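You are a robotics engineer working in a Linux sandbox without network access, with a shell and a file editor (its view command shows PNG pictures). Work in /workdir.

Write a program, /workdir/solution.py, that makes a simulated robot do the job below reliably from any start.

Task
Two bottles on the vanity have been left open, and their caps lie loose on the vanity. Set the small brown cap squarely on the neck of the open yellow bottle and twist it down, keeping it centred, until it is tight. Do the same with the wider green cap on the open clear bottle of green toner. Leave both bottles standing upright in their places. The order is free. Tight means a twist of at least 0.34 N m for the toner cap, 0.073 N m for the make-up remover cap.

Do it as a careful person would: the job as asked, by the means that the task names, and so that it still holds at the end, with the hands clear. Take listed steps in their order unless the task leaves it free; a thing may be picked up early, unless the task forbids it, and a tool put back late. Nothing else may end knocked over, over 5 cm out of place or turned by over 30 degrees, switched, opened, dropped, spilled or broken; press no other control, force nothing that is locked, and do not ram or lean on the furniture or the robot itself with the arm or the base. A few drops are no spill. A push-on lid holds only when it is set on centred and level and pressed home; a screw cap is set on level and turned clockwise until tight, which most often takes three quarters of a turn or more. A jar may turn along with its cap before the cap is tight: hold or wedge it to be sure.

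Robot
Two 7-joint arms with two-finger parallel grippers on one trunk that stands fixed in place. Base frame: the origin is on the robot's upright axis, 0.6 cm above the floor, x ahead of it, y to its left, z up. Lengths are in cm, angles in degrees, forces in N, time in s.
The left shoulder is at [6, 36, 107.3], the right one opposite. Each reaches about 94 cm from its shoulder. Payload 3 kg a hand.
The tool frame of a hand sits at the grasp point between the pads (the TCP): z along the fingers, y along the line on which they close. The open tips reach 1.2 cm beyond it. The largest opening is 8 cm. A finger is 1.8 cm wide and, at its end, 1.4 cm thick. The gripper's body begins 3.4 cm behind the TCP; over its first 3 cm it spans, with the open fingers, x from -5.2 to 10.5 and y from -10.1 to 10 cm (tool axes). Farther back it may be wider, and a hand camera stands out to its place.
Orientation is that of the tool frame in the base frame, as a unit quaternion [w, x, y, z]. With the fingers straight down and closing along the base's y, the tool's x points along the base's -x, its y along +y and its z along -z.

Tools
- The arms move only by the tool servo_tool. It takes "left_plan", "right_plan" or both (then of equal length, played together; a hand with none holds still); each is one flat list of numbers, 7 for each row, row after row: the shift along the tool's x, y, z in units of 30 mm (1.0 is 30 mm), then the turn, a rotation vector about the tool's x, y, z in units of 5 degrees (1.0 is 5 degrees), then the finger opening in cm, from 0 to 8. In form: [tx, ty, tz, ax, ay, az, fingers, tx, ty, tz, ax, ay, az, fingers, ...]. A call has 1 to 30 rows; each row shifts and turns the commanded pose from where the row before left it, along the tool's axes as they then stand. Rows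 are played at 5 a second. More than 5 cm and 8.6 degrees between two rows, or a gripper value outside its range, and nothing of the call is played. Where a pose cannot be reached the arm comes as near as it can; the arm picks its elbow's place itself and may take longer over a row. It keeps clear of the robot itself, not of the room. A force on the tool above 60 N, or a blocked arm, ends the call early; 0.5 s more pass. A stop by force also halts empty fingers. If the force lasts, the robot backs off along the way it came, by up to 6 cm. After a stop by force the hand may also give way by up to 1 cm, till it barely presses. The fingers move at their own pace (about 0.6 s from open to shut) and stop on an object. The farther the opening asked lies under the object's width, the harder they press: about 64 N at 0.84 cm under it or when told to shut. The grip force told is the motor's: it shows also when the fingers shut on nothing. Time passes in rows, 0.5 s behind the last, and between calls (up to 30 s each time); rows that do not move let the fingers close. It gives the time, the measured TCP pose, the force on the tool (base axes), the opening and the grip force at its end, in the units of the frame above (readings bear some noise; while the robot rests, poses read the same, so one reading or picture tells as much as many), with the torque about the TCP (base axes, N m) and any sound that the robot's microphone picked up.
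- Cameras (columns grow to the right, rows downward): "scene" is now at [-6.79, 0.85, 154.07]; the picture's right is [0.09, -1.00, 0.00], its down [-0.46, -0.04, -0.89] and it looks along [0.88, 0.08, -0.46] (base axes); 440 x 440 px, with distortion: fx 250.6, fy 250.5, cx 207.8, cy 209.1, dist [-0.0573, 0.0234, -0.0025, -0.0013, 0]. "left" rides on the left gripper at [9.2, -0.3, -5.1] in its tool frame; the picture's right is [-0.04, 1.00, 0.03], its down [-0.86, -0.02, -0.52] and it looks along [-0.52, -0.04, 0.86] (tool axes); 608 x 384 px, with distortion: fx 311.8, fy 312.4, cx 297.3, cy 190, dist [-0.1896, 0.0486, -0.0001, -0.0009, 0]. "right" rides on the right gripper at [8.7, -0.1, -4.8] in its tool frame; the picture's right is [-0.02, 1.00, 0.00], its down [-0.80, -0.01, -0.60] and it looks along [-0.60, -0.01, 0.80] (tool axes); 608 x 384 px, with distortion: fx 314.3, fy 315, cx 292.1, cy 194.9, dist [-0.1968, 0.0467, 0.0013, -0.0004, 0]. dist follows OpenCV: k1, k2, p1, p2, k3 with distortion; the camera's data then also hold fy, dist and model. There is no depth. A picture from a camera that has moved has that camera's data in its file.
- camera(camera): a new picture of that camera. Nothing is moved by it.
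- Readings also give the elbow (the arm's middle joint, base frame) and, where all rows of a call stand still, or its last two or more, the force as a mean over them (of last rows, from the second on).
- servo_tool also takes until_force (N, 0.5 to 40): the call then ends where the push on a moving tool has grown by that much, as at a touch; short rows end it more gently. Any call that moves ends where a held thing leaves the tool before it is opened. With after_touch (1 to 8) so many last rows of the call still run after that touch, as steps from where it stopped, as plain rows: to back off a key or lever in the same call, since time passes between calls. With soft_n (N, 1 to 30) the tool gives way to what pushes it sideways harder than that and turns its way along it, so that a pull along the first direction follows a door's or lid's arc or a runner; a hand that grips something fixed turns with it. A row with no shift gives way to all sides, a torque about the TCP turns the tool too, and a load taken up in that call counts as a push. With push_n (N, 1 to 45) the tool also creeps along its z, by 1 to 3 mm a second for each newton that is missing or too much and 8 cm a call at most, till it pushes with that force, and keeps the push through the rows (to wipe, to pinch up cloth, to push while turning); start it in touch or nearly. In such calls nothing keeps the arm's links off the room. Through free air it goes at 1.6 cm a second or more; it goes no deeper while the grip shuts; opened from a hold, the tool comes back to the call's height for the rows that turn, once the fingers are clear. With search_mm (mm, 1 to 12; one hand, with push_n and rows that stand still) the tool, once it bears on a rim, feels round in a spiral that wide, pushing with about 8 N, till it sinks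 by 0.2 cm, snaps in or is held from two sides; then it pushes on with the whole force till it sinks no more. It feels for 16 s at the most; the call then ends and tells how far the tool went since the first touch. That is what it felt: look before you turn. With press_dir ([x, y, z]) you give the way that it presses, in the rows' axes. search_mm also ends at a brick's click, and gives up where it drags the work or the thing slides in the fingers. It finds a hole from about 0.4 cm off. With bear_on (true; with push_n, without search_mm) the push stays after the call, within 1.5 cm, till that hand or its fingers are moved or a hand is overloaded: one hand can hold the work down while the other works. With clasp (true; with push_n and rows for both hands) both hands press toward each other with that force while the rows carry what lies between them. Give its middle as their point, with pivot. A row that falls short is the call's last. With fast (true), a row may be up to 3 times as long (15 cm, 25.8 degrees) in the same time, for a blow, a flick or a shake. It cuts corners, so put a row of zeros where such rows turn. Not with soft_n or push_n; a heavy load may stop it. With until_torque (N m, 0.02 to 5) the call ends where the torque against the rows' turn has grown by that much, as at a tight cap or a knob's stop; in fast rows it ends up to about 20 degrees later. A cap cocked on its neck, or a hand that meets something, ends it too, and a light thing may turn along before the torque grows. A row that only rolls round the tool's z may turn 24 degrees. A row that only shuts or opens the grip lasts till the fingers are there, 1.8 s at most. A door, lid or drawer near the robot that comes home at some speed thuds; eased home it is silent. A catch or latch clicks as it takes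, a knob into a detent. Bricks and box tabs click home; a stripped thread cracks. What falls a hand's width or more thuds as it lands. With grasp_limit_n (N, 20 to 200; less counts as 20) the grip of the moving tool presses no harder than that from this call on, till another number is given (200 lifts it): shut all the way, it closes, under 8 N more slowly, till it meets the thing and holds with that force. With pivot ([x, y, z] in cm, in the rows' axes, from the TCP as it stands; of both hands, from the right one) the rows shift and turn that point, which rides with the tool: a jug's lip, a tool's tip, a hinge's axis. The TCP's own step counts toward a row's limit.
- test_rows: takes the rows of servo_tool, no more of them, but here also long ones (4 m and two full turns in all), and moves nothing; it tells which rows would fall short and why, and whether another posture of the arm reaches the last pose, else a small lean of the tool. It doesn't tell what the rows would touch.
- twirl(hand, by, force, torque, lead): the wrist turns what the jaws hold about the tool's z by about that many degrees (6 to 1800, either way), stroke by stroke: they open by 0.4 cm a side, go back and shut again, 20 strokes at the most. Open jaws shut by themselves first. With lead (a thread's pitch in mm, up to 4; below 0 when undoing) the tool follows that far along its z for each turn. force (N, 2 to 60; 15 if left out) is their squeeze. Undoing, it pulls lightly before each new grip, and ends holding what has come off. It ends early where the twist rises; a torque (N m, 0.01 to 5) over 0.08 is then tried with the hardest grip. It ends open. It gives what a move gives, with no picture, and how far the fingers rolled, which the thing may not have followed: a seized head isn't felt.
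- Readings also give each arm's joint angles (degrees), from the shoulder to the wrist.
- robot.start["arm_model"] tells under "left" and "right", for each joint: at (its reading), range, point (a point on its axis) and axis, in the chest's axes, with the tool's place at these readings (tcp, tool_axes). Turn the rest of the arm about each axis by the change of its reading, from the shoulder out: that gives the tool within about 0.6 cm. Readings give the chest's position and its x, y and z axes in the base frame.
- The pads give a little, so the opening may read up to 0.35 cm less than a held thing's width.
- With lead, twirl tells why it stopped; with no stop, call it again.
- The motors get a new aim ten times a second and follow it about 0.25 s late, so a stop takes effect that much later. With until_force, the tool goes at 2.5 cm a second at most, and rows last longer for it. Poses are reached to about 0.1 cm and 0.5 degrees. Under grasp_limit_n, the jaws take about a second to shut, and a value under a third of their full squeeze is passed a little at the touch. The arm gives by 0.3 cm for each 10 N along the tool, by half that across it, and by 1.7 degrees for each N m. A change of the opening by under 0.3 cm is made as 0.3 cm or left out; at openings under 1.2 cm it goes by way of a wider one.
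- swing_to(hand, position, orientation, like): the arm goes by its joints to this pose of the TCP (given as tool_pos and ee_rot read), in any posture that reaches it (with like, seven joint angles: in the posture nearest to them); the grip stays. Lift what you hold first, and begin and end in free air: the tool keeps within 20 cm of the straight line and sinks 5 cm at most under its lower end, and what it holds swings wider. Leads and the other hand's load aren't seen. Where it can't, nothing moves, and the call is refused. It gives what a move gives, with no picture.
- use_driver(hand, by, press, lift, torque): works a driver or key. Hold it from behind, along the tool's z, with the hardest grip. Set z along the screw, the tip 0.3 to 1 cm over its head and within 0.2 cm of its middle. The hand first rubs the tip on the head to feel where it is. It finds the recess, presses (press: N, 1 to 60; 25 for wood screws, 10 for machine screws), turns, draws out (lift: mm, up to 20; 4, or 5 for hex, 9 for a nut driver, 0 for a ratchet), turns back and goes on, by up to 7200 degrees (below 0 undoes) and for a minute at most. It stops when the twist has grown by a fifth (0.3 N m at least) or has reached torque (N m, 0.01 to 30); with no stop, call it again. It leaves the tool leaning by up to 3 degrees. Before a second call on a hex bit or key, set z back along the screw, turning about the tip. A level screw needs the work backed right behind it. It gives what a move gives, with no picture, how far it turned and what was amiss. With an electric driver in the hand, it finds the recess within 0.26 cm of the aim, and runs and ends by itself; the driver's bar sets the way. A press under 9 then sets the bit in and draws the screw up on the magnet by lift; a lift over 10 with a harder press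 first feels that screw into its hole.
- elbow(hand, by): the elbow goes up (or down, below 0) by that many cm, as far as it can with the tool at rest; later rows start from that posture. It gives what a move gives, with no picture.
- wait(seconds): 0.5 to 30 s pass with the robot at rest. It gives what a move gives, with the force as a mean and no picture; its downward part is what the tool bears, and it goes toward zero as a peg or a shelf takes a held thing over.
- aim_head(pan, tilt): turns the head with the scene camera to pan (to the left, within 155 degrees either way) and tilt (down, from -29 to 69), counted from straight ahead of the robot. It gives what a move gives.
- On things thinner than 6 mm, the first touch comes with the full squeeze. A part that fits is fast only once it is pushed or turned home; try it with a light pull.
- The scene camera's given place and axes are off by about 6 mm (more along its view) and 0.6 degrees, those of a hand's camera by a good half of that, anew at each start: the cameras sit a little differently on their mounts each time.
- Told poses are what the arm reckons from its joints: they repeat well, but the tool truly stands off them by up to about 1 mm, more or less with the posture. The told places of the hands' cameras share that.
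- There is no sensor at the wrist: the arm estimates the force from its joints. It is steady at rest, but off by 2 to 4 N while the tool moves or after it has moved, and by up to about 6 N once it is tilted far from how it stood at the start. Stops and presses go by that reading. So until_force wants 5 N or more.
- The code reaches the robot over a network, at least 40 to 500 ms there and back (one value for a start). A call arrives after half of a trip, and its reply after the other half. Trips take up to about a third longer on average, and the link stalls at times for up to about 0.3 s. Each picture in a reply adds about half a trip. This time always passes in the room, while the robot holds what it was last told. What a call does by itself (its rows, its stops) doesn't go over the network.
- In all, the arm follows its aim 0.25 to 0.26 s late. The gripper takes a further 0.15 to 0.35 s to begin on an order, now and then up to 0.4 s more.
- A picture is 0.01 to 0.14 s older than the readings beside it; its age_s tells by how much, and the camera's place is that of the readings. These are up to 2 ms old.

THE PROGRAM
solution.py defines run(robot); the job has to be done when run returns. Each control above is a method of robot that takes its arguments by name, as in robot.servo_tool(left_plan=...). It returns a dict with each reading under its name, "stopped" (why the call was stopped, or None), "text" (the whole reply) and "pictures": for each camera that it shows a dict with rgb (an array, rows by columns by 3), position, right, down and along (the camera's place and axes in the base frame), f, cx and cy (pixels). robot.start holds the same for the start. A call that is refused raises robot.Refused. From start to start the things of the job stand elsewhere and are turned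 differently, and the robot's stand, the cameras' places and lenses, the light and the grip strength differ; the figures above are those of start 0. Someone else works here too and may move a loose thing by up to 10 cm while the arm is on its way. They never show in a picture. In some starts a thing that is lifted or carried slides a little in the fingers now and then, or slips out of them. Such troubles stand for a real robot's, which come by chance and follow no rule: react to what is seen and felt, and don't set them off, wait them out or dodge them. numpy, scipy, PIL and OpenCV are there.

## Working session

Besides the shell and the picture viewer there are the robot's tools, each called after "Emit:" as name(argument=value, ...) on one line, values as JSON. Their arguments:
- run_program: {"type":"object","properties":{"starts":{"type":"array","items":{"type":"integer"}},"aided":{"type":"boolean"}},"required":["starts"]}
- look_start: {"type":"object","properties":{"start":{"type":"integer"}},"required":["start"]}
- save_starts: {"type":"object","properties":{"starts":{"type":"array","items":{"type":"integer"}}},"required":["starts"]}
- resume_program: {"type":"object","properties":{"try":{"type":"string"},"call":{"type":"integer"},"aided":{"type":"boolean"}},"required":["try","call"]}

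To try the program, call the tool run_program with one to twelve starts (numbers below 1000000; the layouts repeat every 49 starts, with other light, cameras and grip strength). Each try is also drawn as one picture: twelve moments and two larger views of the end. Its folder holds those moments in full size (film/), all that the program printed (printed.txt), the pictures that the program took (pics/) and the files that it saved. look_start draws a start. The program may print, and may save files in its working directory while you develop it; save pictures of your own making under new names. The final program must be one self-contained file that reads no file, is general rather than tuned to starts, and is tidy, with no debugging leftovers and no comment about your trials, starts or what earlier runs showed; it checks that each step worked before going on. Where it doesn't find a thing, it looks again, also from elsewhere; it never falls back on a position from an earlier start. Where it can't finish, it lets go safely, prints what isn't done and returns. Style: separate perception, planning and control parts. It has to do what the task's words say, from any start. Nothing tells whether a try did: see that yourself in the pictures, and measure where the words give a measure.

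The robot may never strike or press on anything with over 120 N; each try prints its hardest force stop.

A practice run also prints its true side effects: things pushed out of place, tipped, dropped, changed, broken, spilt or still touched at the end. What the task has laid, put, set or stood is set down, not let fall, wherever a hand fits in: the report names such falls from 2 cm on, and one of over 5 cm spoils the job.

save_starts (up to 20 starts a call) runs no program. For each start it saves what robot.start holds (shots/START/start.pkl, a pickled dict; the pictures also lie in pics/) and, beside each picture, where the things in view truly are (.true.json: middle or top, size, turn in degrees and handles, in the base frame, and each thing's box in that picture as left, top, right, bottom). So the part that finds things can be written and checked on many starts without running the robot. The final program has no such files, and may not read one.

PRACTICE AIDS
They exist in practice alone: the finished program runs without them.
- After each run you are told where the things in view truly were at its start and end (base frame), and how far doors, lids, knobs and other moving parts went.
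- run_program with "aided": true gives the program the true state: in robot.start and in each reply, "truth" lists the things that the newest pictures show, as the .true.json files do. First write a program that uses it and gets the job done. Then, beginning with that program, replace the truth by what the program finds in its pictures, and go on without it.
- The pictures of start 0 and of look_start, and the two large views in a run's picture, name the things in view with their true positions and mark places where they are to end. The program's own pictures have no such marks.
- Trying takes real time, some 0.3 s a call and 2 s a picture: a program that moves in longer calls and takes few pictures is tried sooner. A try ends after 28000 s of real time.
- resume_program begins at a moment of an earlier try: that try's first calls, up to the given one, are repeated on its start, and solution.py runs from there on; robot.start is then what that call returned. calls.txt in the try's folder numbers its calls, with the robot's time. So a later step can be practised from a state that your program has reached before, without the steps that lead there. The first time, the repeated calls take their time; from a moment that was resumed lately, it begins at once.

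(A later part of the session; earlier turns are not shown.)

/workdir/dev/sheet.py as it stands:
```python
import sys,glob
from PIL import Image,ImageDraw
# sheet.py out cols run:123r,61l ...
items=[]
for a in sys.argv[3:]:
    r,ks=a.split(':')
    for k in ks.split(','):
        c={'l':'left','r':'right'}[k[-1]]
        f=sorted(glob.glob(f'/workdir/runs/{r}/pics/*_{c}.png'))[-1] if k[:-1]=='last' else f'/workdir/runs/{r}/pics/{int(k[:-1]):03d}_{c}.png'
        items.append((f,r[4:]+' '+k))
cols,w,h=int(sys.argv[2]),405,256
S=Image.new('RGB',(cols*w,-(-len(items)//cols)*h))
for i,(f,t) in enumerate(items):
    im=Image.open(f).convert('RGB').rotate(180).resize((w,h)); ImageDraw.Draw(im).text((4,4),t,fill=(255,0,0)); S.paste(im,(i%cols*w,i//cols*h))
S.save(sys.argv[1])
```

View /workdir/dev/a.png

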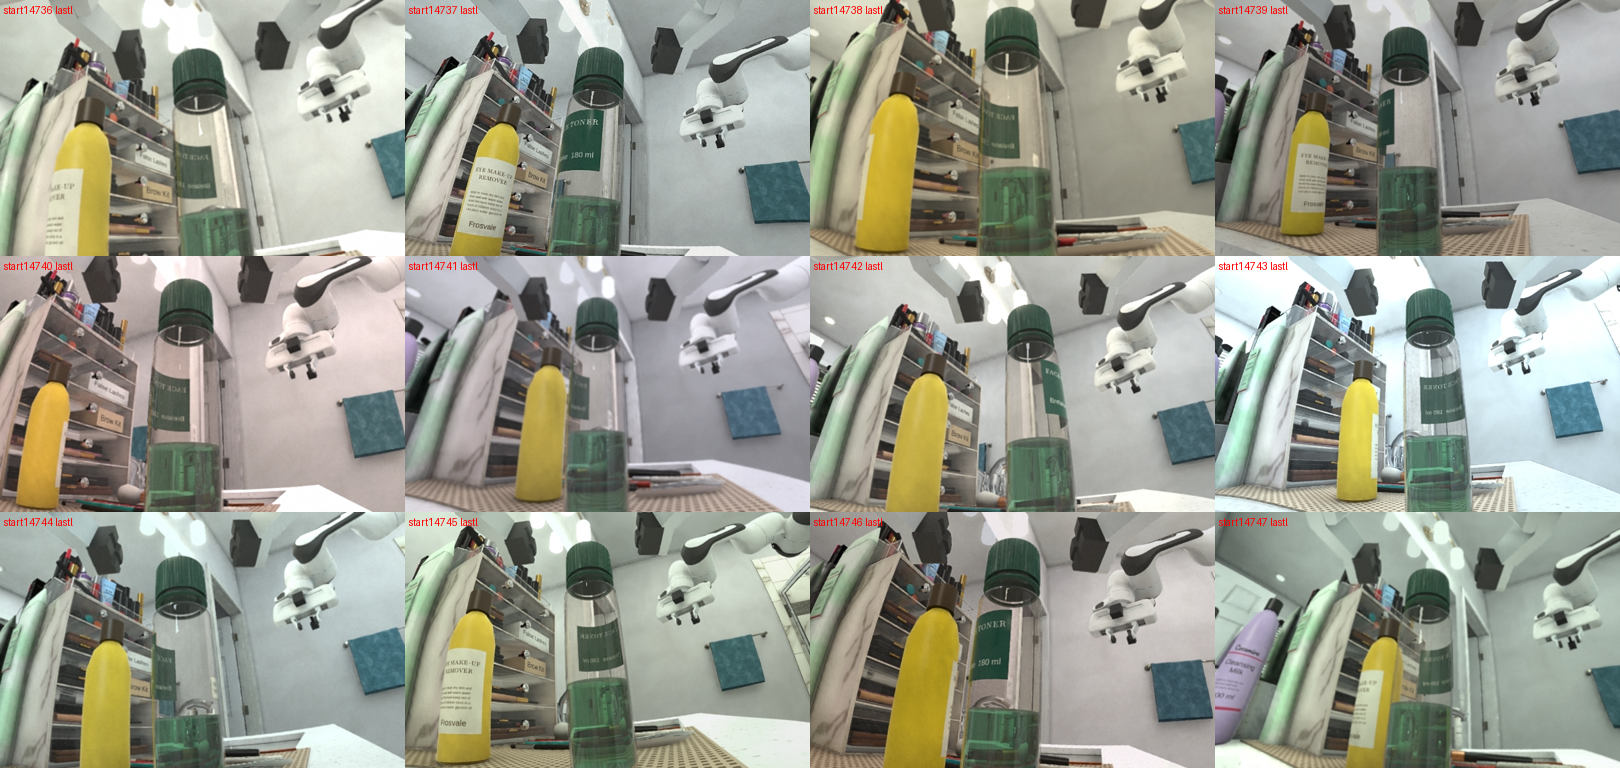

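Emit:
run_program(starts=[14748,120007,233341,318902,404113,512776,640250,701984,777131,850609,913457,998020])

```text
start 14748: the program ran to its end; ended at 553 s after 299 calls; force stops 0; side effects: none; picture: runs/062_start14748/film.png
truly, at the start (base frame, cm): make-up remover bottle middle [83.8, 4.5, 94.3], turned -11.0 degrees; toner bottle middle [76.6, 5.4, 95.1], turned -170.0 degrees; make-up remover cap middle [68.4, -14.6, 87.9], turned -90.0 degrees; toner cap middle [62.8, -5.4, 88.0], turned -92.0 degrees; eye pencil middle [75.0, -9.7, 87.1], turned -8.0 degrees; tweezers arm middle [72.7, -5.4, 87.2], turned to -0.0 degrees (shut 0.0, open 5.0); tweezers middle [72.5, -5.0, 87.2], turned -154.0 degrees; lipstick cap middle [97.5, -13.6, 119.2], turned -120.0 degrees; mascara middle [98.1, -15.7, 120.0], turned -90.0 degrees; tail comb middle [80.5, -16.9, 86.9], turned 179.0 degrees; powder brush middle [81.6, -12.6, 88.2], turned 6.0 degrees; lipstick cap middle [97.9, -11.5, 119.2], turned -120.0 degrees; tweezers arm middle [73.7, -2.1, 87.2], turned to -0.0 degrees (shut 0.0, open 5.0); tweezers middle [73.5, -1.6, 87.2], turned -156.0 degrees; lipstick cap middle [97.6, -9.3, 119.2], turned -120.0 degrees; false lashes box middle [97.5, -11.6, 105.6], turned -90.0 degrees
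truly, at the end (base frame, cm): make-up remover bottle middle [83.2, 4.7, 94.3], turned -9.0 degrees; toner bottle middle [76.7, 5.7, 95.1], turned -171.0 degrees; toner cap middle [76.7, 5.7, 102.4], turned 50.0 degrees; make-up remover cap middle [83.2, 4.7, 101.8], turned 58.0 degrees; tail comb middle [80.5, -16.9, 86.9], turned 179.0 degrees
truly, parts that move: tweezers arm turns from 0 (shut) to 5 (open) degrees: -0 at the start, -0 to -0 on the way, -0 at the end; tweezers arm turns from 0 (shut) to 5 (open) degrees: -0 at the start, -0 to -0 on the way, -0 at the end; blush compact lid turns from 0 (shut) to 125 (open) degrees: -0 at the start, -0 to -0 on the way, -0 at the end; organiser small upper drawer slides from 0 (shut) to 105 (open) mm: 0.3 at the start, 0.3 to 0.3 on the way, 0.3 at the end; tweezers arm turns from 0 (shut) to 5 (open) degrees: -0 at the start, -0 to -0 on the way, -0 at the end; blush compact lid turns from 0 (shut) to 125 (open) degrees: -0 at the start, -0 to -0 on the way, -0 at the end; blush compact lid turns from 0 (shut) to 125 (open) degrees: -0 at the start, -0 to -0 on the way, -0 at the end; organiser wide upper drawer slides from 0 (shut) to 105 (open) mm: 0.5 at the start, 0.5 to 0.5 on the way, 0.5 at the end
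The green cap stopped against 0.55 N m after 272 degrees.
The brown cap stopped against 0.25 N m after 272 degrees.
Both caps are tight and both bottles are back.

start 120007: the program ran to its end; ended at 636 s after 290 calls; force stops 0; side effects: none; picture: runs/062_start120007/film.png
truly, at the start (base frame, cm): make-up remover bottle middle [81.8, 4.0, 93.3], turned 146.0 degrees; toner bottle middle [70.6, 4.3, 94.1], turned 158.0 degrees; make-up remover cap middle [65.2, -15.7, 86.9], turned -96.0 degrees; lipstick middle [94.4, -17.2, 117.8], turned -126.0 degrees; mascara middle [94.8, -19.3, 120.3], turned -96.0 degrees; toner cap middle [60.4, -5.7, 87.0], turned -98.0 degrees; lipstick middle [95.1, -15.3, 117.8], turned -126.0 degrees; lipstick cap middle [95.0, -13.1, 119.5], turned -126.0 degrees; lipstick middle [95.0, -13.1, 117.8], turned -126.0 degrees; eye cream tube middle [95.5, -9.3, 119.1], turned -109.0 degrees; eye pencil middle [72.1, -11.3, 86.2], turned -14.0 degrees; tweezers arm middle [70.3, -6.9, 86.2], turned to -0.0 degrees (shut 0.0, open 5.0); tweezers middle [70.1, -6.4, 86.2], turned -160.0 degrees; false lashes box middle [94.5, -15.6, 105.4], turned -96.0 degrees; lip gloss middle [96.9, -19.6, 110.2], turned -6.0 degrees; lip gloss middle [96.3, -6.8, 119.6], turned -96.0 degrees
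truly, at the end (base frame, cm): make-up remover bottle middle [81.7, 4.0, 93.3], turned 146.0 degrees; toner bottle middle [70.5, 4.5, 94.1], turned 157.0 degrees; toner cap middle [70.5, 4.5, 101.4], turned 37.0 degrees; make-up remover cap middle [81.7, 4.0, 100.8], turned 60.0 degrees; tail comb middle [76.9, -18.9, 85.9], turned 173.0 degrees
truly, parts that move: tweezers arm turns from 0 (shut) to 5 (open) degrees: -0 at the start, -0 to -0 on the way, -0 at the end; tweezers arm turns from 0 (shut) to 5 (open) degrees: -0 at the start, -0 to -0 on the way, -0 at the end; tweezers arm turns from 0 (shut) to 5 (open) degrees: -0 at the start, -0 to -0 on the way, -0 at the end; blush compact lid turns from 0 (shut) to 125 (open) degrees: -0 at the start, -0 to -0 on the way, -0 at the end; organiser small upper drawer slides from 0 (shut) to 111 (open) mm: 0.9 at the start, 0.9 to 0.9 on the way, 0.9 at the end; blush compact lid turns from 0 (shut) to 125 (open) degrees: -0 at the start, -0 to -0 on the way, -0 at the end; blush compact lid turns from 0 (shut) to 125 (open) degrees: -0 at the start, -0 to -0 on the way, -0 at the end; organiser wide upper drawer slides from 0 (shut) to 111 (open) mm: 0.9 at the start, 0.9 to 0.9 on the way, 0.9 at the end
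The green cap stopped against 0.55 N m after 271 degrees.
The brown cap stopped against 0.25 N m after 262 degrees.
Both caps are tight and both bottles are back.

start 233341: the program ran to its end; ended at 582 s after 310 calls; force stops 0; side effects: none; picture: runs/062_start233341/film.png
truly, at the start (base frame, cm): make-up remover bottle middle [84.9, 11.8, 92.9], turned -136.0 degrees; toner bottle middle [74.2, 13.6, 93.7], turned -16.0 degrees; make-up remover cap middle [64.6, -8.4, 86.5], turned -90.0 degrees; toner cap middle [58.2, 3.7, 86.5], turned -93.0 degrees; mascara middle [93.2, -8.5, 119.5], turned -89.0 degrees; lipstick cap middle [92.6, -6.3, 118.7], turned -120.0 degrees; eye pencil middle [71.1, -2.6, 85.7], turned -8.0 degrees; lipstick cap middle [93.1, -4.1, 118.7], turned -120.0 degrees; tweezers arm middle [68.9, 1.7, 85.7], turned to -0.0 degrees (shut 0.0, open 5.0); tweezers middle [68.7, 2.1, 85.7], turned -154.0 degrees; lipstick cap middle [92.9, -1.8, 118.7], turned -120.0 degrees; tail comb middle [76.5, -10.0, 85.4], turned 179.0 degrees
truly, at the end (base frame, cm): make-up remover bottle middle [84.9, 11.7, 92.9], turned -136.0 degrees; toner bottle middle [74.2, 13.4, 93.7], turned -18.0 degrees; toner cap middle [74.2, 13.4, 100.9], turned 100.0 degrees; make-up remover cap middle [84.9, 11.7, 100.3], turned 60.0 degrees; emery board middle [91.1, 8.9, 116.0], turned 92.0 degrees; mascara middle [93.2, -8.5, 119.5], turned -89.0 degrees; tail comb middle [76.5, -10.0, 85.4], turned 179.0 degrees
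truly, parts that move: tweezers arm turns from 0 (shut) to 5 (open) degrees: -0 at the start, -0 to -0 on the way, -0 at the end; tweezers arm turns from 0 (shut) to 5 (open) degrees: -0 at the start, -0 to -0 on the way, -0 at the end; tweezers arm turns from 0 (shut) to 5 (open) degrees: -0 at the start, -0 to -0 on the way, -0 at the end; blush compact lid turns from 0 (shut) to 125 (open) degrees: -0 at the start, -0 to -0 on the way, -0 at the end; organiser small upper drawer slides from 0 (shut) to 109 (open) mm: 0.5 at the start, 0.5 to 0.5 on the way, 0.5 at the end; organiser wide upper drawer slides from 0 (shut) to 109 (open) mm: 0.5 at the start, 0.5 to 0.5 on the way, 0.5 at the end; eyeshadow quad lid turns from 0 (shut) to 125 (open) degrees: -0 at the start, -0 to -0 on the way, -0 at the end; powder compact lid turns from 0 (shut) to 125 (open) degrees: -0 at the start, -0 to -0 on the way, -0 at the end
The green cap stopped against 0.55 N m after 272 degrees.
The brown cap stopped against 0.25 N m after 262 degrees.
Both caps are tight and both bottles are back.

start 318902: the program ran to its end; ended at 549 s after 294 calls; force stops 0; side effects: none; picture: runs/062_start318902/film.png
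truly, at the start (base frame, cm): make-up remover bottle middle [79.6, 9.1, 94.5], turned -137.0 degrees; toner bottle middle [68.2, 10.9, 95.3], turned 110.0 degrees; lipstick middle [93.2, -10.3, 118.2], turned -119.0 degrees; mascara middle [93.8, -12.4, 120.7], turned -90.0 degrees; lipstick cap middle [93.2, -10.3, 119.9], turned -119.0 degrees; lipstick cap middle [93.7, -8.2, 119.9], turned -120.0 degrees; lipstick middle [93.4, -5.9, 118.2], turned -120.0 degrees; lipstick cap middle [93.4, -5.9, 119.9], turned -120.0 degrees; make-up remover cap middle [64.1, -11.6, 88.1], turned -90.0 degrees; lip gloss middle [96.2, -11.8, 110.7], turned 0.0 degrees; false lashes box middle [93.4, -8.2, 106.3], turned -90.0 degrees; mascara middle [96.2, -9.6, 110.7], turned 0.0 degrees; lash serum bottle middle [97.3, -10.4, 120.6], turned -120.0 degrees; eye cream tube middle [93.4, -1.9, 119.5], turned -102.0 degrees; lip gloss middle [96.1, -7.3, 110.7], turned 0.0 degrees; organiser small upper drawer middle [96.8, -8.5, 110.7], slid to 0.04 (shut 0.0, open 10.7)
truly, at the end (base frame, cm): make-up remover bottle middle [79.5, 9.0, 94.5], turned -137.0 degrees; toner bottle middle [68.1, 11.1, 95.3], turned 104.0 degrees; toner cap middle [68.1, 11.1, 102.5], turned 34.0 degrees; make-up remover cap middle [79.5, 9.0, 101.9], turned 55.0 degrees
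truly, parts that move: organiser small upper drawer slides from 0 (shut) to 107 (open) mm: 0.4 at the start, 0.4 to 0.4 on the way, 0.4 at the end; tweezers arm turns from 0 (shut) to 5 (open) degrees: -0 at the start, -0 to -0 on the way, -0 at the end; tweezers arm turns from 0 (shut) to 5 (open) degrees: -0 at the start, -0 to -0 on the way, -0 at the end; tweezers arm turns from 0 (shut) to 5 (open) degrees: -0 at the start, -0 to -0 on the way, -0 at the end; blush compact lid turns from 0 (shut) to 125 (open) degrees: -0 at the start, -0 to -0 on the way, -0 at the end; blush compact lid turns from 0 (shut) to 125 (open) degrees: -0 at the start, -0 to -0 on the way, -0 at the end; right sink stopper slides from 0 (shut) to 14 (open) mm: 14 at the start, 14 to 14 on the way, 14 at the end; blush compact lid turns from 0 (shut) to 125 (open) degrees: -0 at the start, -0 to -0 on the way, -0 at the end
The green cap stopped against 0.55 N m after 272 degrees.
The brown cap stopped against 0.25 N m after 272 degrees.
Both caps are tight and both bottles are back.

start 404113: the program ran to its end; ended at 572 s after 322 calls; force stops 0; side effects: none; picture: runs/062_start404113/film.png
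truly, at the start (base frame, cm): make-up remover bottle middle [79.6, 9.1, 94.5], turned -137.0 degrees; toner bottle middle [68.2, 10.9, 95.3], turned 110.0 degrees; make-up remover cap middle [64.1, -11.6, 88.1], turned -90.0 degrees; toner cap middle [58.2, -2.2, 88.1], turned -95.0 degrees; emery board middle [91.7, 4.9, 117.3], turned 91.0 degrees; eye pencil middle [70.4, -6.8, 87.3], turned -8.0 degrees; tweezers arm middle [68.0, -2.3, 87.3], turned to -0.0 degrees (shut 0.0, open 5.0); tweezers middle [67.8, -1.9, 87.3], turned -154.0 degrees; tweezers arm middle [69.0, 1.2, 87.3], turned to -0.0 degrees (shut 0.0, open 5.0); tweezers middle [68.8, 1.6, 87.3], turned -156.0 degrees; lip gloss middle [96.9, 5.2, 120.0], turned -90.0 degrees; lip gloss middle [94.1, 0.8, 120.0], turned -90.0 degrees; mascara middle [96.1, 5.8, 110.7], turned 0.0 degrees; blush compact lid middle [93.6, 3.2, 107.5], turned to -0.0 degrees (shut 0.0, open 125.0); blush compact middle [93.6, 3.2, 106.6], turned -94.0 degrees; blush compact lid middle [93.5, 3.2, 105.8], turned to -0.0 degrees (shut 0.0, open 125.0)
truly, at the end (base frame, cm): make-up remover bottle middle [79.7, 8.7, 94.5], turned -136.0 degrees; toner bottle middle [68.0, 10.7, 95.3], turned 100.0 degrees; toner cap middle [68.0, 10.7, 102.5], turned 22.0 degrees; make-up remover cap middle [79.7, 8.7, 101.9], turned 59.0 degrees; tail comb middle [76.1, -14.3, 87.1], turned 179.0 degrees
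truly, parts that move: tweezers arm turns from 0 (shut) to 5 (open) degrees: -0 at the start, -0 to -0 on the way, -0 at the end; tweezers arm turns from 0 (shut) to 5 (open) degrees: -0 at the start, -0 to -0 on the way, -0 at the end; blush compact lid turns from 0 (shut) to 125 (open) degrees: -0 at the start, -0 to -0 on the way, -0 at the end; blush compact lid turns from 0 (shut) to 125 (open) degrees: -0 at the start, -0 to -0 on the way, -0 at the end; tweezers arm turns from 0 (shut) to 5 (open) degrees: -0 at the start, -0 to -0 on the way, -0 at the end; organiser small upper drawer slides from 0 (shut) to 107 (open) mm: 0.4 at the start, 0.4 to 0.4 on the way, 0.4 at the end; right sink stopper slides from 0 (shut) to 14 (open) mm: 14 at the start, 14 to 14 on the way, 14 at the end; blush compact lid turns from 0 (shut) to 125 (open) degrees: -0 at the start, -0 to -0 on the way, -0 at the end
The green cap stopped against 0.55 N m after 272 degrees.
The brown cap stopped against 0.25 N m after 272 degrees.
Both caps are tight and both bottles are back.

start 512776: the program ran to its end; ended at 589 s after 321 calls; force stops 0; side effects: none; picture: runs/062_start512776/film.png
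truly, at the start (base frame, cm): make-up remover bottle middle [81.1, 4.5, 94.3], turned -6.0 degrees; toner bottle middle [62.9, 7.0, 95.1], turned 79.0 degrees; make-up remover cap middle [60.6, -12.1, 87.9], turned -91.0 degrees; emery board middle [88.1, 3.6, 117.0], turned 91.0 degrees; toner cap middle [54.9, -1.5, 88.0], turned -94.0 degrees; eye pencil middle [67.5, -7.3, 87.1], turned -9.0 degrees; lip gloss middle [90.3, -0.7, 119.8], turned -92.0 degrees; tweezers arm middle [65.3, -2.8, 87.2], turned to -0.0 degrees (shut 0.0, open 5.0); lip gloss middle [93.2, 3.8, 119.8], turned -91.0 degrees; tweezers middle [65.1, -2.4, 87.2], turned -155.0 degrees; mascara middle [92.3, 4.6, 110.5], turned 0.0 degrees; blush compact lid middle [89.7, 2.1, 107.1], turned to -0.0 degrees (shut 0.0, open 125.0); blush compact middle [89.7, 2.1, 106.3], turned -95.0 degrees; eye cream tube middle [89.7, -3.1, 119.4], turned -102.0 degrees; blush compact lid middle [89.7, 2.1, 105.5], turned to -0.0 degrees (shut 0.0, open 125.0); tweezers middle [66.0, 1.0, 87.2], turned -157.0 degrees
truly, at the end (base frame, cm): make-up remover bottle middle [81.1, 4.6, 94.3], turned -6.0 degrees; toner bottle middle [63.1, 7.1, 95.1], turned 82.0 degrees; toner cap middle [63.1, 7.1, 102.4], turned 64.0 degrees; make-up remover cap middle [81.1, 4.6, 101.8], turned 47.0 degrees; tail comb middle [72.8, -14.8, 86.9], turned 178.0 degrees; mascara middle [90.0, -13.5, 120.5], turned -90.0 degrees
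truly, parts that move: tweezers arm turns from 0 (shut) to 5 (open) degrees: -0 at the start, -0 to -0 on the way, -0 at the end; blush compact lid turns from 0 (shut) to 125 (open) degrees: -0 at the start, -0 to -0 on the way, -0 at the end; blush compact lid turns from 0 (shut) to 125 (open) degrees: -0 at the start, -0 to -0 on the way, -0 at the end; tweezers arm turns from 0 (shut) to 5 (open) degrees: -0 at the start, -0 to -0 on the way, -0 at the end; tweezers arm turns from 0 (shut) to 5 (open) degrees: -0 at the start, -0 to -0 on the way, -0 at the end; blush compact lid turns from 0 (shut) to 125 (open) degrees: -0 at the start, -0 to -0 on the way, -0 at the end; organiser small upper drawer slides from 0 (shut) to 107 (open) mm: 0.7 at the start, 0.7 to 0.7 on the way, 0.7 at the end; organiser wide upper drawer slides from 0 (shut) to 107 (open) mm: 0.7 at the start, 0.7 to 0.7 on the way, 0.7 at the end
The green cap stopped against 0.55 N m after 272 degrees.
The brown cap stopped against 0.25 N m after 271 degrees.
Both caps are tight and both bottles are back.

start 640250: the program ran to its end; ended at 531 s after 292 calls; force stops 0; side effects: none; picture: runs/062_start640250/film.png
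truly, at the start (base frame, cm): make-up remover bottle middle [76.8, 11.9, 94.7], turned 119.0 degrees; toner bottle middle [68.4, 14.6, 95.5], turned -130.0 degrees; make-up remover cap middle [60.9, -6.1, 88.3], turned -90.0 degrees; toner cap middle [54.7, 3.6, 88.4], turned -93.0 degrees; emery board middle [88.4, 10.4, 116.1], turned 91.0 degrees; mascara middle [90.6, -6.7, 119.6], turned -90.0 degrees; lipstick cap middle [90.0, -4.6, 118.8], turned -120.0 degrees; eye pencil middle [67.3, -0.9, 87.5], turned -7.0 degrees; tweezers arm middle [64.9, 3.2, 87.6], turned to -0.0 degrees (shut 0.0, open 5.0); tweezers middle [64.7, 3.7, 87.6], turned -154.0 degrees; lipstick cap middle [90.5, -2.4, 118.8], turned -120.0 degrees; lipstick cap middle [90.2, -0.2, 118.8], turned -120.0 degrees; lip gloss middle [90.7, 6.4, 118.9], turned -90.0 degrees; tweezers middle [65.7, 6.9, 87.6], turned -156.0 degrees; tweezers arm middle [65.9, 6.5, 87.6], turned to -0.0 degrees (shut 0.0, open 5.0); lip gloss middle [93.5, 10.8, 118.9], turned -90.0 degrees
truly, at the end (base frame, cm): make-up remover bottle middle [76.7, 12.1, 94.7], turned 119.0 degrees; toner bottle middle [68.5, 14.8, 95.5], turned -133.0 degrees; toner cap middle [68.5, 14.8, 102.8], turned 32.0 degrees; make-up remover cap middle [76.7, 12.1, 102.2], turned 56.0 degrees; emery board middle [88.4, 10.4, 116.1], turned 91.0 degrees; tweezers middle [65.7, 6.9, 87.6], turned -156.0 degrees; tweezers arm middle [65.9, 6.5, 87.6], turned to -0.0 degrees (shut 0.0, open 5.0); tweezers middle [64.7, 3.7, 87.6], turned -154.0 degrees; tweezers arm middle [64.9, 3.2, 87.6], turned to -0.0 degrees (shut 0.0, open 5.0); tail comb middle [73.0, -7.9, 87.3], turned 180.0 degrees
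truly, parts that move: tweezers arm turns from 0 (shut) to 5 (open) degrees: -0 at the start, -0 to -0 on the way, -0 at the end; tweezers arm turns from 0 (shut) to 5 (open) degrees: -0 at the start, -0 to -0 on the way, -0 at the end; tweezers arm turns from 0 (shut) to 5 (open) degrees: -0 at the start, -0 to -0 on the way, -0 at the end; blush compact lid turns from 0 (shut) to 125 (open) degrees: -0 at the start, -0 to -0 on the way, -0 at the end; blush compact lid turns from 0 (shut) to 125 (open) degrees: -0 at the start, -0 to -0 on the way, -0 at the end; organiser wide upper drawer slides from 0 (shut) to 102 (open) mm: 0.4 at the start, 0.4 to 0.4 on the way, 0.4 at the end; blush compact lid turns from 0 (shut) to 125 (open) degrees: -0 at the start, -0 to -0 on the way, -0 at the end; eyeshadow quad lid turns from 0 (shut) to 125 (open) degrees: -0 at the start, -0 to -0 on the way, -0 at the end
The green cap stopped against 0.55 N m after 261 degrees.
The brown cap stopped against 0.25 N m after 271 degrees.
Both caps are tight and both bottles are back.

start 701984: the program ran to its end; ended at 596 s after 286 calls; force stops 0; side effects: none; picture: runs/062_start701984/film.png
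truly, at the start (base frame, cm): make-up remover bottle middle [79.6, 9.1, 94.5], turned -137.0 degrees; toner bottle middle [68.2, 10.9, 95.3], turned 110.0 degrees; make-up remover cap middle [64.1, -11.6, 88.1], turned -90.0 degrees; toner cap middle [58.2, -2.2, 88.1], turned -95.0 degrees; emery board middle [91.7, 4.9, 117.3], turned 91.0 degrees; eye pencil middle [70.4, -6.8, 87.3], turned -8.0 degrees; tweezers arm middle [68.0, -2.3, 87.3], turned to -0.0 degrees (shut 0.0, open 5.0); tweezers middle [67.8, -1.9, 87.3], turned -154.0 degrees; lip gloss middle [96.9, 5.2, 120.0], turned -90.0 degrees; lip gloss middle [94.1, 0.8, 120.0], turned -90.0 degrees; mascara middle [96.1, 5.8, 110.7], turned 0.0 degrees; tweezers arm middle [69.0, 1.2, 87.3], turned to -0.0 degrees (shut 0.0, open 5.0); tweezers middle [68.8, 1.6, 87.3], turned -156.0 degrees; blush compact lid middle [93.6, 3.2, 107.5], turned to -0.0 degrees (shut 0.0, open 125.0); lipstick cap middle [93.2, -10.3, 119.9], turned -119.0 degrees; blush compact middle [93.6, 3.2, 106.6], turned -94.0 degrees
truly, at the end (base frame, cm): make-up remover bottle middle [79.5, 9.0, 94.5], turned -137.0 degrees; toner bottle middle [68.2, 10.6, 95.3], turned 101.0 degrees; toner cap middle [68.2, 10.6, 102.5], turned 35.0 degrees; make-up remover cap middle [79.5, 9.0, 101.9], turned 56.0 degrees; tail comb middle [76.1, -14.3, 87.1], turned 179.0 degrees
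truly, parts that move: tweezers arm turns from 0 (shut) to 5 (open) degrees: -0 at the start, -0 to -0 on the way, -0 at the end; tweezers arm turns from 0 (shut) to 5 (open) degrees: -0 at the start, -0 to -0 on the way, -0 at the end; blush compact lid turns from 0 (shut) to 125 (open) degrees: -0 at the start, -0 to -0 on the way, -0 at the end; tweezers arm turns from 0 (shut) to 5 (open) degrees: -0 at the start, -0 to -0 on the way, -0 at the end; blush compact lid turns from 0 (shut) to 125 (open) degrees: -0 at the start, -0 to -0 on the way, -0 at the end; blush compact lid turns from 0 (shut) to 125 (open) degrees: -0 at the start, -0 to -0 on the way, -0 at the end; right sink stopper slides from 0 (shut) to 14 (open) mm: 14 at the start, 14 to 14 on the way, 14 at the end; organiser wide upper drawer slides from 0 (shut) to 107 (open) mm: 0.4 at the start, 0.4 to 0.4 on the way, 0.4 at the end
The green cap stopped against 0.55 N m after 272 degrees.
The brown cap stopped against 0.25 N m after 271 degrees.
Both caps are tight and both bottles are back.

start 777131: the program ran to its end; ended at 565 s after 310 calls; force stops 0; side effects: none; picture: runs/062_start777131/film.png
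truly, at the start (base frame, cm): make-up remover bottle middle [81.1, 4.5, 94.3], turned -6.0 degrees; toner bottle middle [62.9, 7.0, 95.1], turned 79.0 degrees; mascara middle [90.0, -13.5, 120.5], turned -90.0 degrees; lipstick cap middle [89.5, -11.3, 119.7], turned -120.0 degrees; lipstick middle [89.5, -11.3, 118.0], turned -120.0 degrees; lipstick cap middle [90.0, -9.2, 119.7], turned -120.0 degrees; lipstick cap middle [89.7, -7.1, 119.7], turned -120.0 degrees; lash serum cap middle [93.5, -11.6, 126.8], turned -120.0 degrees; lip mask box middle [93.6, -13.6, 118.2], turned -91.0 degrees; lash serum bottle middle [93.5, -11.6, 120.4], turned -120.0 degrees; foundation box middle [93.8, -7.6, 121.4], turned -97.0 degrees; eye cream tube middle [89.7, -3.1, 119.4], turned -102.0 degrees; false lashes box middle [89.4, -9.4, 106.0], turned -91.0 degrees; organiser small upper drawer middle [92.8, -9.6, 110.5], slid to 0.07 (shut 0.0, open 10.7); mascara middle [98.2, -13.2, 120.5], turned -91.0 degrees; fixing spray cap middle [93.6, -3.5, 126.4], turned -110.0 degrees
truly, at the end (base frame, cm): make-up remover bottle middle [81.1, 4.7, 94.3], turned -6.0 degrees; toner bottle middle [63.0, 7.2, 95.1], turned 71.0 degrees; toner cap middle [63.0, 7.2, 102.4], turned 46.0 degrees; make-up remover cap middle [81.1, 4.7, 101.8], turned 54.0 degrees; tail comb middle [72.8, -14.8, 86.9], turned 178.0 degrees; emery board middle [88.1, 3.6, 117.0], turned 91.0 degrees
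truly, parts that move: organiser small upper drawer slides from 0 (shut) to 107 (open) mm: 0.7 at the start, 0.7 to 0.7 on the way, 0.7 at the end; tweezers arm turns from 0 (shut) to 5 (open) degrees: -0 at the start, -0 to -0 on the way, -0 at the end; tweezers arm turns from 0 (shut) to 5 (open) degrees: -0 at the start, -0 to -0 on the way, -0 at the end; blush compact lid turns from 0 (shut) to 125 (open) degrees: -0 at the start, -0 to -0 on the way, -0 at the end; blush compact lid turns from 0 (shut) to 125 (open) degrees: -0 at the start, -0 to -0 on the way, -0 at the end; blush compact lid turns from 0 (shut) to 125 (open) degrees: -0 at the start, -0 to -0 on the way, -0 at the end; organiser wide upper drawer slides from 0 (shut) to 107 (open) mm: 0.7 at the start, 0.7 to 0.7 on the way, 0.7 at the end; eyeshadow quad lid turns from 0 (shut) to 125 (open) degrees: -0 at the start, -0 to -0 on the way, -0 at the end
The green cap stopped against 0.55 N m after 271 degrees.
The brown cap stopped against 0.25 N m after 272 degrees.
Both caps are tight and both bottles are back.

start 850609: the program ran to its end; ended at 642 s after 326 calls; force stops 0; side effects: none; picture: runs/062_start850609/film.png
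truly, at the start (base frame, cm): make-up remover bottle middle [85.9, 4.8, 93.9], turned -146.0 degrees; toner bottle middle [77.3, 8.8, 94.7], turned 47.0 degrees; mascara middle [96.4, -13.7, 120.5], turned -92.0 degrees; lipstick cap middle [96.0, -11.7, 119.7], turned -122.0 degrees; lipstick cap middle [96.5, -9.6, 119.7], turned -122.0 degrees; lipstick cap middle [96.3, -7.5, 119.7], turned -122.0 degrees; make-up remover cap middle [67.7, -12.8, 87.6], turned -92.0 degrees; lash serum cap middle [99.9, -11.9, 126.7], turned -122.0 degrees; lash serum bottle middle [99.9, -11.9, 120.4], turned -122.0 degrees; lip gloss middle [98.6, -13.7, 110.5], turned -2.0 degrees; eye cream tube middle [96.5, -3.6, 119.4], turned -105.0 degrees; false lashes box middle [96.0, -9.9, 105.8], turned -92.0 degrees; mascara middle [98.7, -11.4, 110.4], turned -2.0 degrees; foundation box middle [100.3, -8.2, 121.1], turned -100.0 degrees; lip gloss middle [98.8, -9.1, 110.5], turned -2.0 degrees; organiser small upper drawer middle [99.5, -10.4, 110.4], slid to 0.03 (shut 0.0, open 10.9)
truly, at the end (base frame, cm): make-up remover bottle middle [85.9, 4.8, 93.9], turned -149.0 degrees; toner bottle middle [77.1, 9.0, 94.7], turned 41.0 degrees; toner cap middle [77.1, 9.0, 102.0], turned 97.0 degrees; tail comb middle [79.6, -14.8, 86.5], turned 177.0 degrees
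truly, parts that move: organiser small upper drawer slides from 0 (shut) to 109 (open) mm: 0.3 at the start, 0.3 to 0.3 on the way, 0.3 at the end; tweezers arm turns from 0 (shut) to 5 (open) degrees: -0 at the start, -0 to -0 on the way, -0 at the end; tweezers arm turns from 0 (shut) to 5 (open) degrees: -0 at the start, -0 to -0 on the way, -0 at the end; tweezers arm turns from 0 (shut) to 5 (open) degrees: -0 at the start, -0 to -0 on the way, -0 at the end; blush compact lid turns from 0 (shut) to 125 (open) degrees: -0 at the start, -0 to -0 on the way, -0 at the end; blush compact lid turns from 0 (shut) to 125 (open) degrees: -0 at the start, -0 to -0 on the way, -0 at the end; blush compact lid turns from 0 (shut) to 125 (open) degrees: -0 at the start, -0 to -0 on the way, -0 at the end; organiser wide upper drawer slides from 0 (shut) to 109 (open) mm: 0.2 at the start, 0.2 to 0.2 on the way, 0.2 at the end
The green cap stopped against 0.55 N m after 271 degrees.
The brown cap stopped against 0.25 N m after 261 degrees.
Both caps are tight and both bottles are back.

start 913457: the program ran to its end; ended at 604 s after 334 calls; force stops 0; side effects: none; picture: runs/062_start913457/film.png
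truly, at the start (base frame, cm): make-up remover bottle middle [83.8, 4.5, 94.3], turned -11.0 degrees; toner bottle middle [76.6, 5.4, 95.1], turned -170.0 degrees; make-up remover cap middle [68.4, -14.6, 87.9], turned -90.0 degrees; toner cap middle [62.8, -5.4, 88.0], turned -92.0 degrees; eye pencil middle [75.0, -9.7, 87.1], turned -8.0 degrees; mascara middle [98.1, -15.7, 120.0], turned -90.0 degrees; tweezers arm middle [72.7, -5.4, 87.2], turned to -0.0 degrees (shut 0.0, open 5.0); tail comb middle [80.5, -16.9, 86.9], turned 179.0 degrees; lipstick cap middle [97.5, -13.6, 119.2], turned -120.0 degrees; tweezers middle [72.5, -5.0, 87.2], turned -154.0 degrees; powder brush middle [81.6, -12.6, 88.2], turned 6.0 degrees; lipstick cap middle [97.9, -11.5, 119.2], turned -120.0 degrees; lipstick cap middle [97.6, -9.3, 119.2], turned -120.0 degrees
truly, at the end (base frame, cm): make-up remover bottle middle [83.8, 4.4, 94.3], turned -11.0 degrees; toner bottle middle [76.5, 5.6, 95.1], turned -170.0 degrees; toner cap middle [76.5, 5.6, 102.4], turned 43.0 degrees; tail comb middle [80.5, -16.9, 86.9], turned 179.0 degrees; make-up remover cap middle [83.8, 4.4, 101.8], turned 46.0 degrees; mascara middle [98.1, -15.7, 120.0], turned -90.0 degrees
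truly, parts that move: tweezers arm turns from 0 (shut) to 5 (open) degrees: -0 at the start, -0 to -0 on the way, -0 at the end; tweezers arm turns from 0 (shut) to 5 (open) degrees: -0 at the start, -0 to -0 on the way, -0 at the end; tweezers arm turns from 0 (shut) to 5 (open) degrees: -0 at the start, -0 to -0 on the way, -0 at the end; organiser small upper drawer slides from 0 (shut) to 105 (open) mm: 0.3 at the start, 0.3 to 0.3 on the way, 0.3 at the end; blush compact lid turns from 0 (shut) to 125 (open) degrees: -0 at the start, -0 to -0 on the way, -0 at the end; blush compact lid turns from 0 (shut) to 125 (open) degrees: -0 at the start, -0 to -0 on the way, -0 at the end; organiser wide upper drawer slides from 0 (shut) to 105 (open) mm: 0.5 at the start, 0.5 to 0.5 on the way, 0.5 at the end; blush compact lid turns from 0 (shut) to 125 (open) degrees: -0 at the start, -0 to -0 on the way, -0 at the end
The green cap stopped against 0.55 N m after 272 degrees.
close bottle: the right hand did not arrive (stopped in row 6 (right hand): the held thing left the tool; the commanded pose is now the measured one)
The brown cap clings to a finger.
The brown cap stopped against 0.25 N m after 271 degrees.
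Both caps are tight and both bottles are back.

start 998020: the program ran to its end; ended at 601 s after 316 calls; force stops 0; side effects: none; picture: runs/062_start998020/film.png
truly, at the start (base frame, cm): make-up remover bottle middle [76.2, 8.7, 93.7], turned -130.0 degrees; toner bottle middle [63.9, 11.1, 94.5], turned 177.0 degrees; mascara middle [89.1, -13.3, 119.3], turned -92.0 degrees; lipstick cap middle [88.5, -11.1, 118.5], turned -122.0 degrees; lipstick middle [88.5, -11.1, 116.8], turned -122.0 degrees; make-up remover cap middle [59.5, -11.0, 87.3], turned -92.0 degrees; lipstick cap middle [89.1, -8.9, 118.5], turned -122.0 degrees; lipstick cap middle [88.9, -6.6, 118.5], turned -122.0 degrees; lipstick middle [89.1, -8.9, 116.8], turned -122.0 degrees; lipstick middle [88.9, -6.6, 116.8], turned -122.0 degrees; lash serum cap middle [92.7, -11.4, 125.5], turned -122.0 degrees; toner cap middle [53.9, 0.2, 87.4], turned -89.0 degrees; eye cream tube middle [89.1, -2.4, 117.9], turned -104.0 degrees; lash serum bottle middle [92.7, -11.4, 119.2], turned -122.0 degrees; lip mask box middle [92.9, -13.6, 117.4], turned -92.0 degrees
truly, at the end (base frame, cm): make-up remover bottle middle [76.1, 8.7, 93.7], turned -130.0 degrees; toner bottle middle [63.8, 11.2, 94.5], turned 171.0 degrees; toner cap middle [63.8, 11.2, 101.8], turned 43.0 degrees; make-up remover cap middle [76.1, 8.7, 101.2], turned 57.0 degrees; emery board middle [87.7, 4.6, 115.9], turned 90.0 degrees; tail comb middle [71.4, -14.0, 86.3], turned 177.0 degrees
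truly, parts that move: tweezers arm turns from 0 (shut) to 5 (open) degrees: -0 at the start, -0 to -0 on the way, -0 at the end; tweezers arm turns from 0 (shut) to 5 (open) degrees: -0 at the start, -0 to -0 on the way, -0 at the end; tweezers arm turns from 0 (shut) to 5 (open) degrees: -0 at the start, -0 to -0 on the way, -0 at the end; blush compact lid turns from 0 (shut) to 125 (open) degrees: -0 at the start, -0 to -0 on the way, -0 at the end; blush compact lid turns from 0 (shut) to 125 (open) degrees: -0 at the start, -0 to -0 on the way, -0 at the end; right sink stopper slides from 0 (shut) to 14 (open) mm: 14 at the start, 14 to 14 on the way, 14 at the end; blush compact lid turns from 0 (shut) to 125 (open) degrees: -0 at the start, -0 to -0 on the way, -0 at the end; organiser wide upper drawer slides from 0 (shut) to 105 (open) mm: 0.3 at the start, 0.3 to 0.3 on the way, 0.3 at the end
The green cap stopped against 0.55 N m after 272 degrees.
The brown cap stopped against 0.25 N m after 271 degrees.
Both caps are tight and both bottles are back.
```

```bash
cd /workdir && python3 dev/sheet.py dev/a.png 4 $(for d in runs/062_*; do echo $(basename $d):lastl; done); md5sum solution.py dev/final_v6.py runs/062_start998020/solution.py; python3 -m pyflakes solution.py; grep -n -i "truth\|pickle\|\.json\|debug\|trial\| open(" solution.py; awk 'length>120' solution.py | wc -l; cat runs/06[12]_*/printed.txt | grep -v "stopped against\|Both caps" | cut -c1-110; awk '{printf "%s:%s ", $1, substr($4,1,2)} END{print ""}' runs/062_start913457/calls.txt | cut -c1600-2100
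```

```text
0dceee841deae2b754d280049dfa55a5  solution.py
0dceee841deae2b754d280049dfa55a5  dev/final_v6.py
0dceee841deae2b754d280049dfa55a5  runs/062_start998020/solution.py
883:    def open(self, opening):
0
close bottle: the right hand did not arrive (stopped in row 6 (right hand): the held thing left the tool; the 
close bottle: the right hand did not arrive (stopped in row 9 (right hand): the held thing left the tool; the 
close bottle: the right hand did not arrive (stopped in row 6 (right hand): the held thing left the tool; the 
close bottle: the right hand did not arrive (stopped in row 6 (right hand): the held thing left the tool; the 
The brown cap clings to a finger.
 245:se 246:se 247:wa 248:ca 249:se 250:wa 251:se 252:wa 253:se 254:se 255:wa 256:ca 257:se 258:se 259:wa 260:tw 261:se 262:wa 263:tw 264:se 265:wa 266:tw 267:se 268:wa 269:se 270:se 271:se 272:tw 273:se 274:wa 275:tw 276:se 277:wa 278:se 279:wa 280:se 281:se 282:se 283:wa 284:se 285:wa 286:se 287:wa 288:se 289:se 290:se 291:se 292:se 293:se 294:se 295:se 296:se 297:se 298:se 299:wa 300:ca 301:wa 302:ca 303:se 304:se 305:se 306:wa 307:ca 308:wa 309:ca 310:se 311:wa 312:ca 313:wa 314:ca 315:se 316
python3.13: No module named pyflakes
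```

View /workdir/dev/a.png

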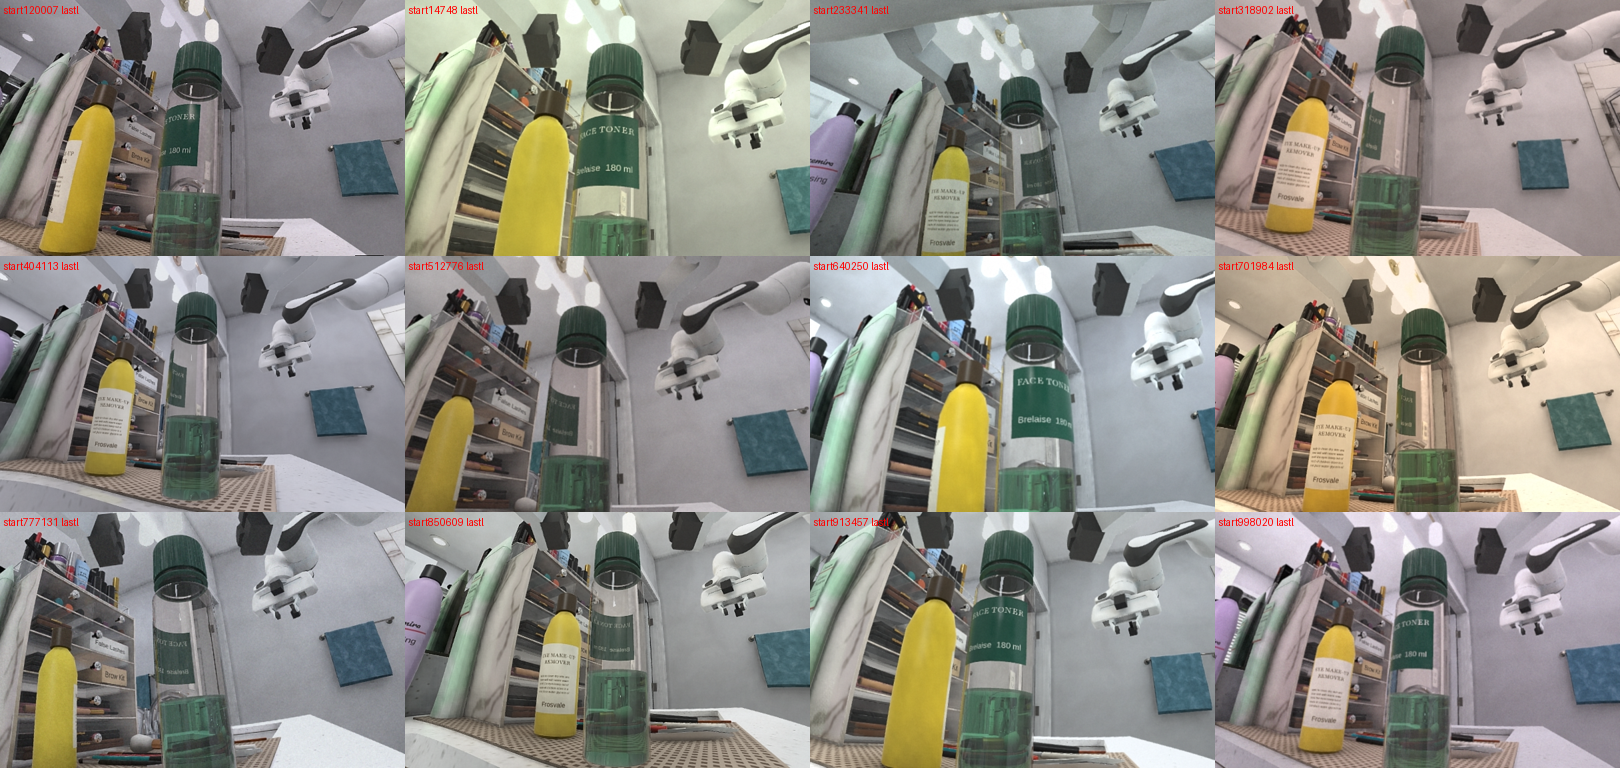

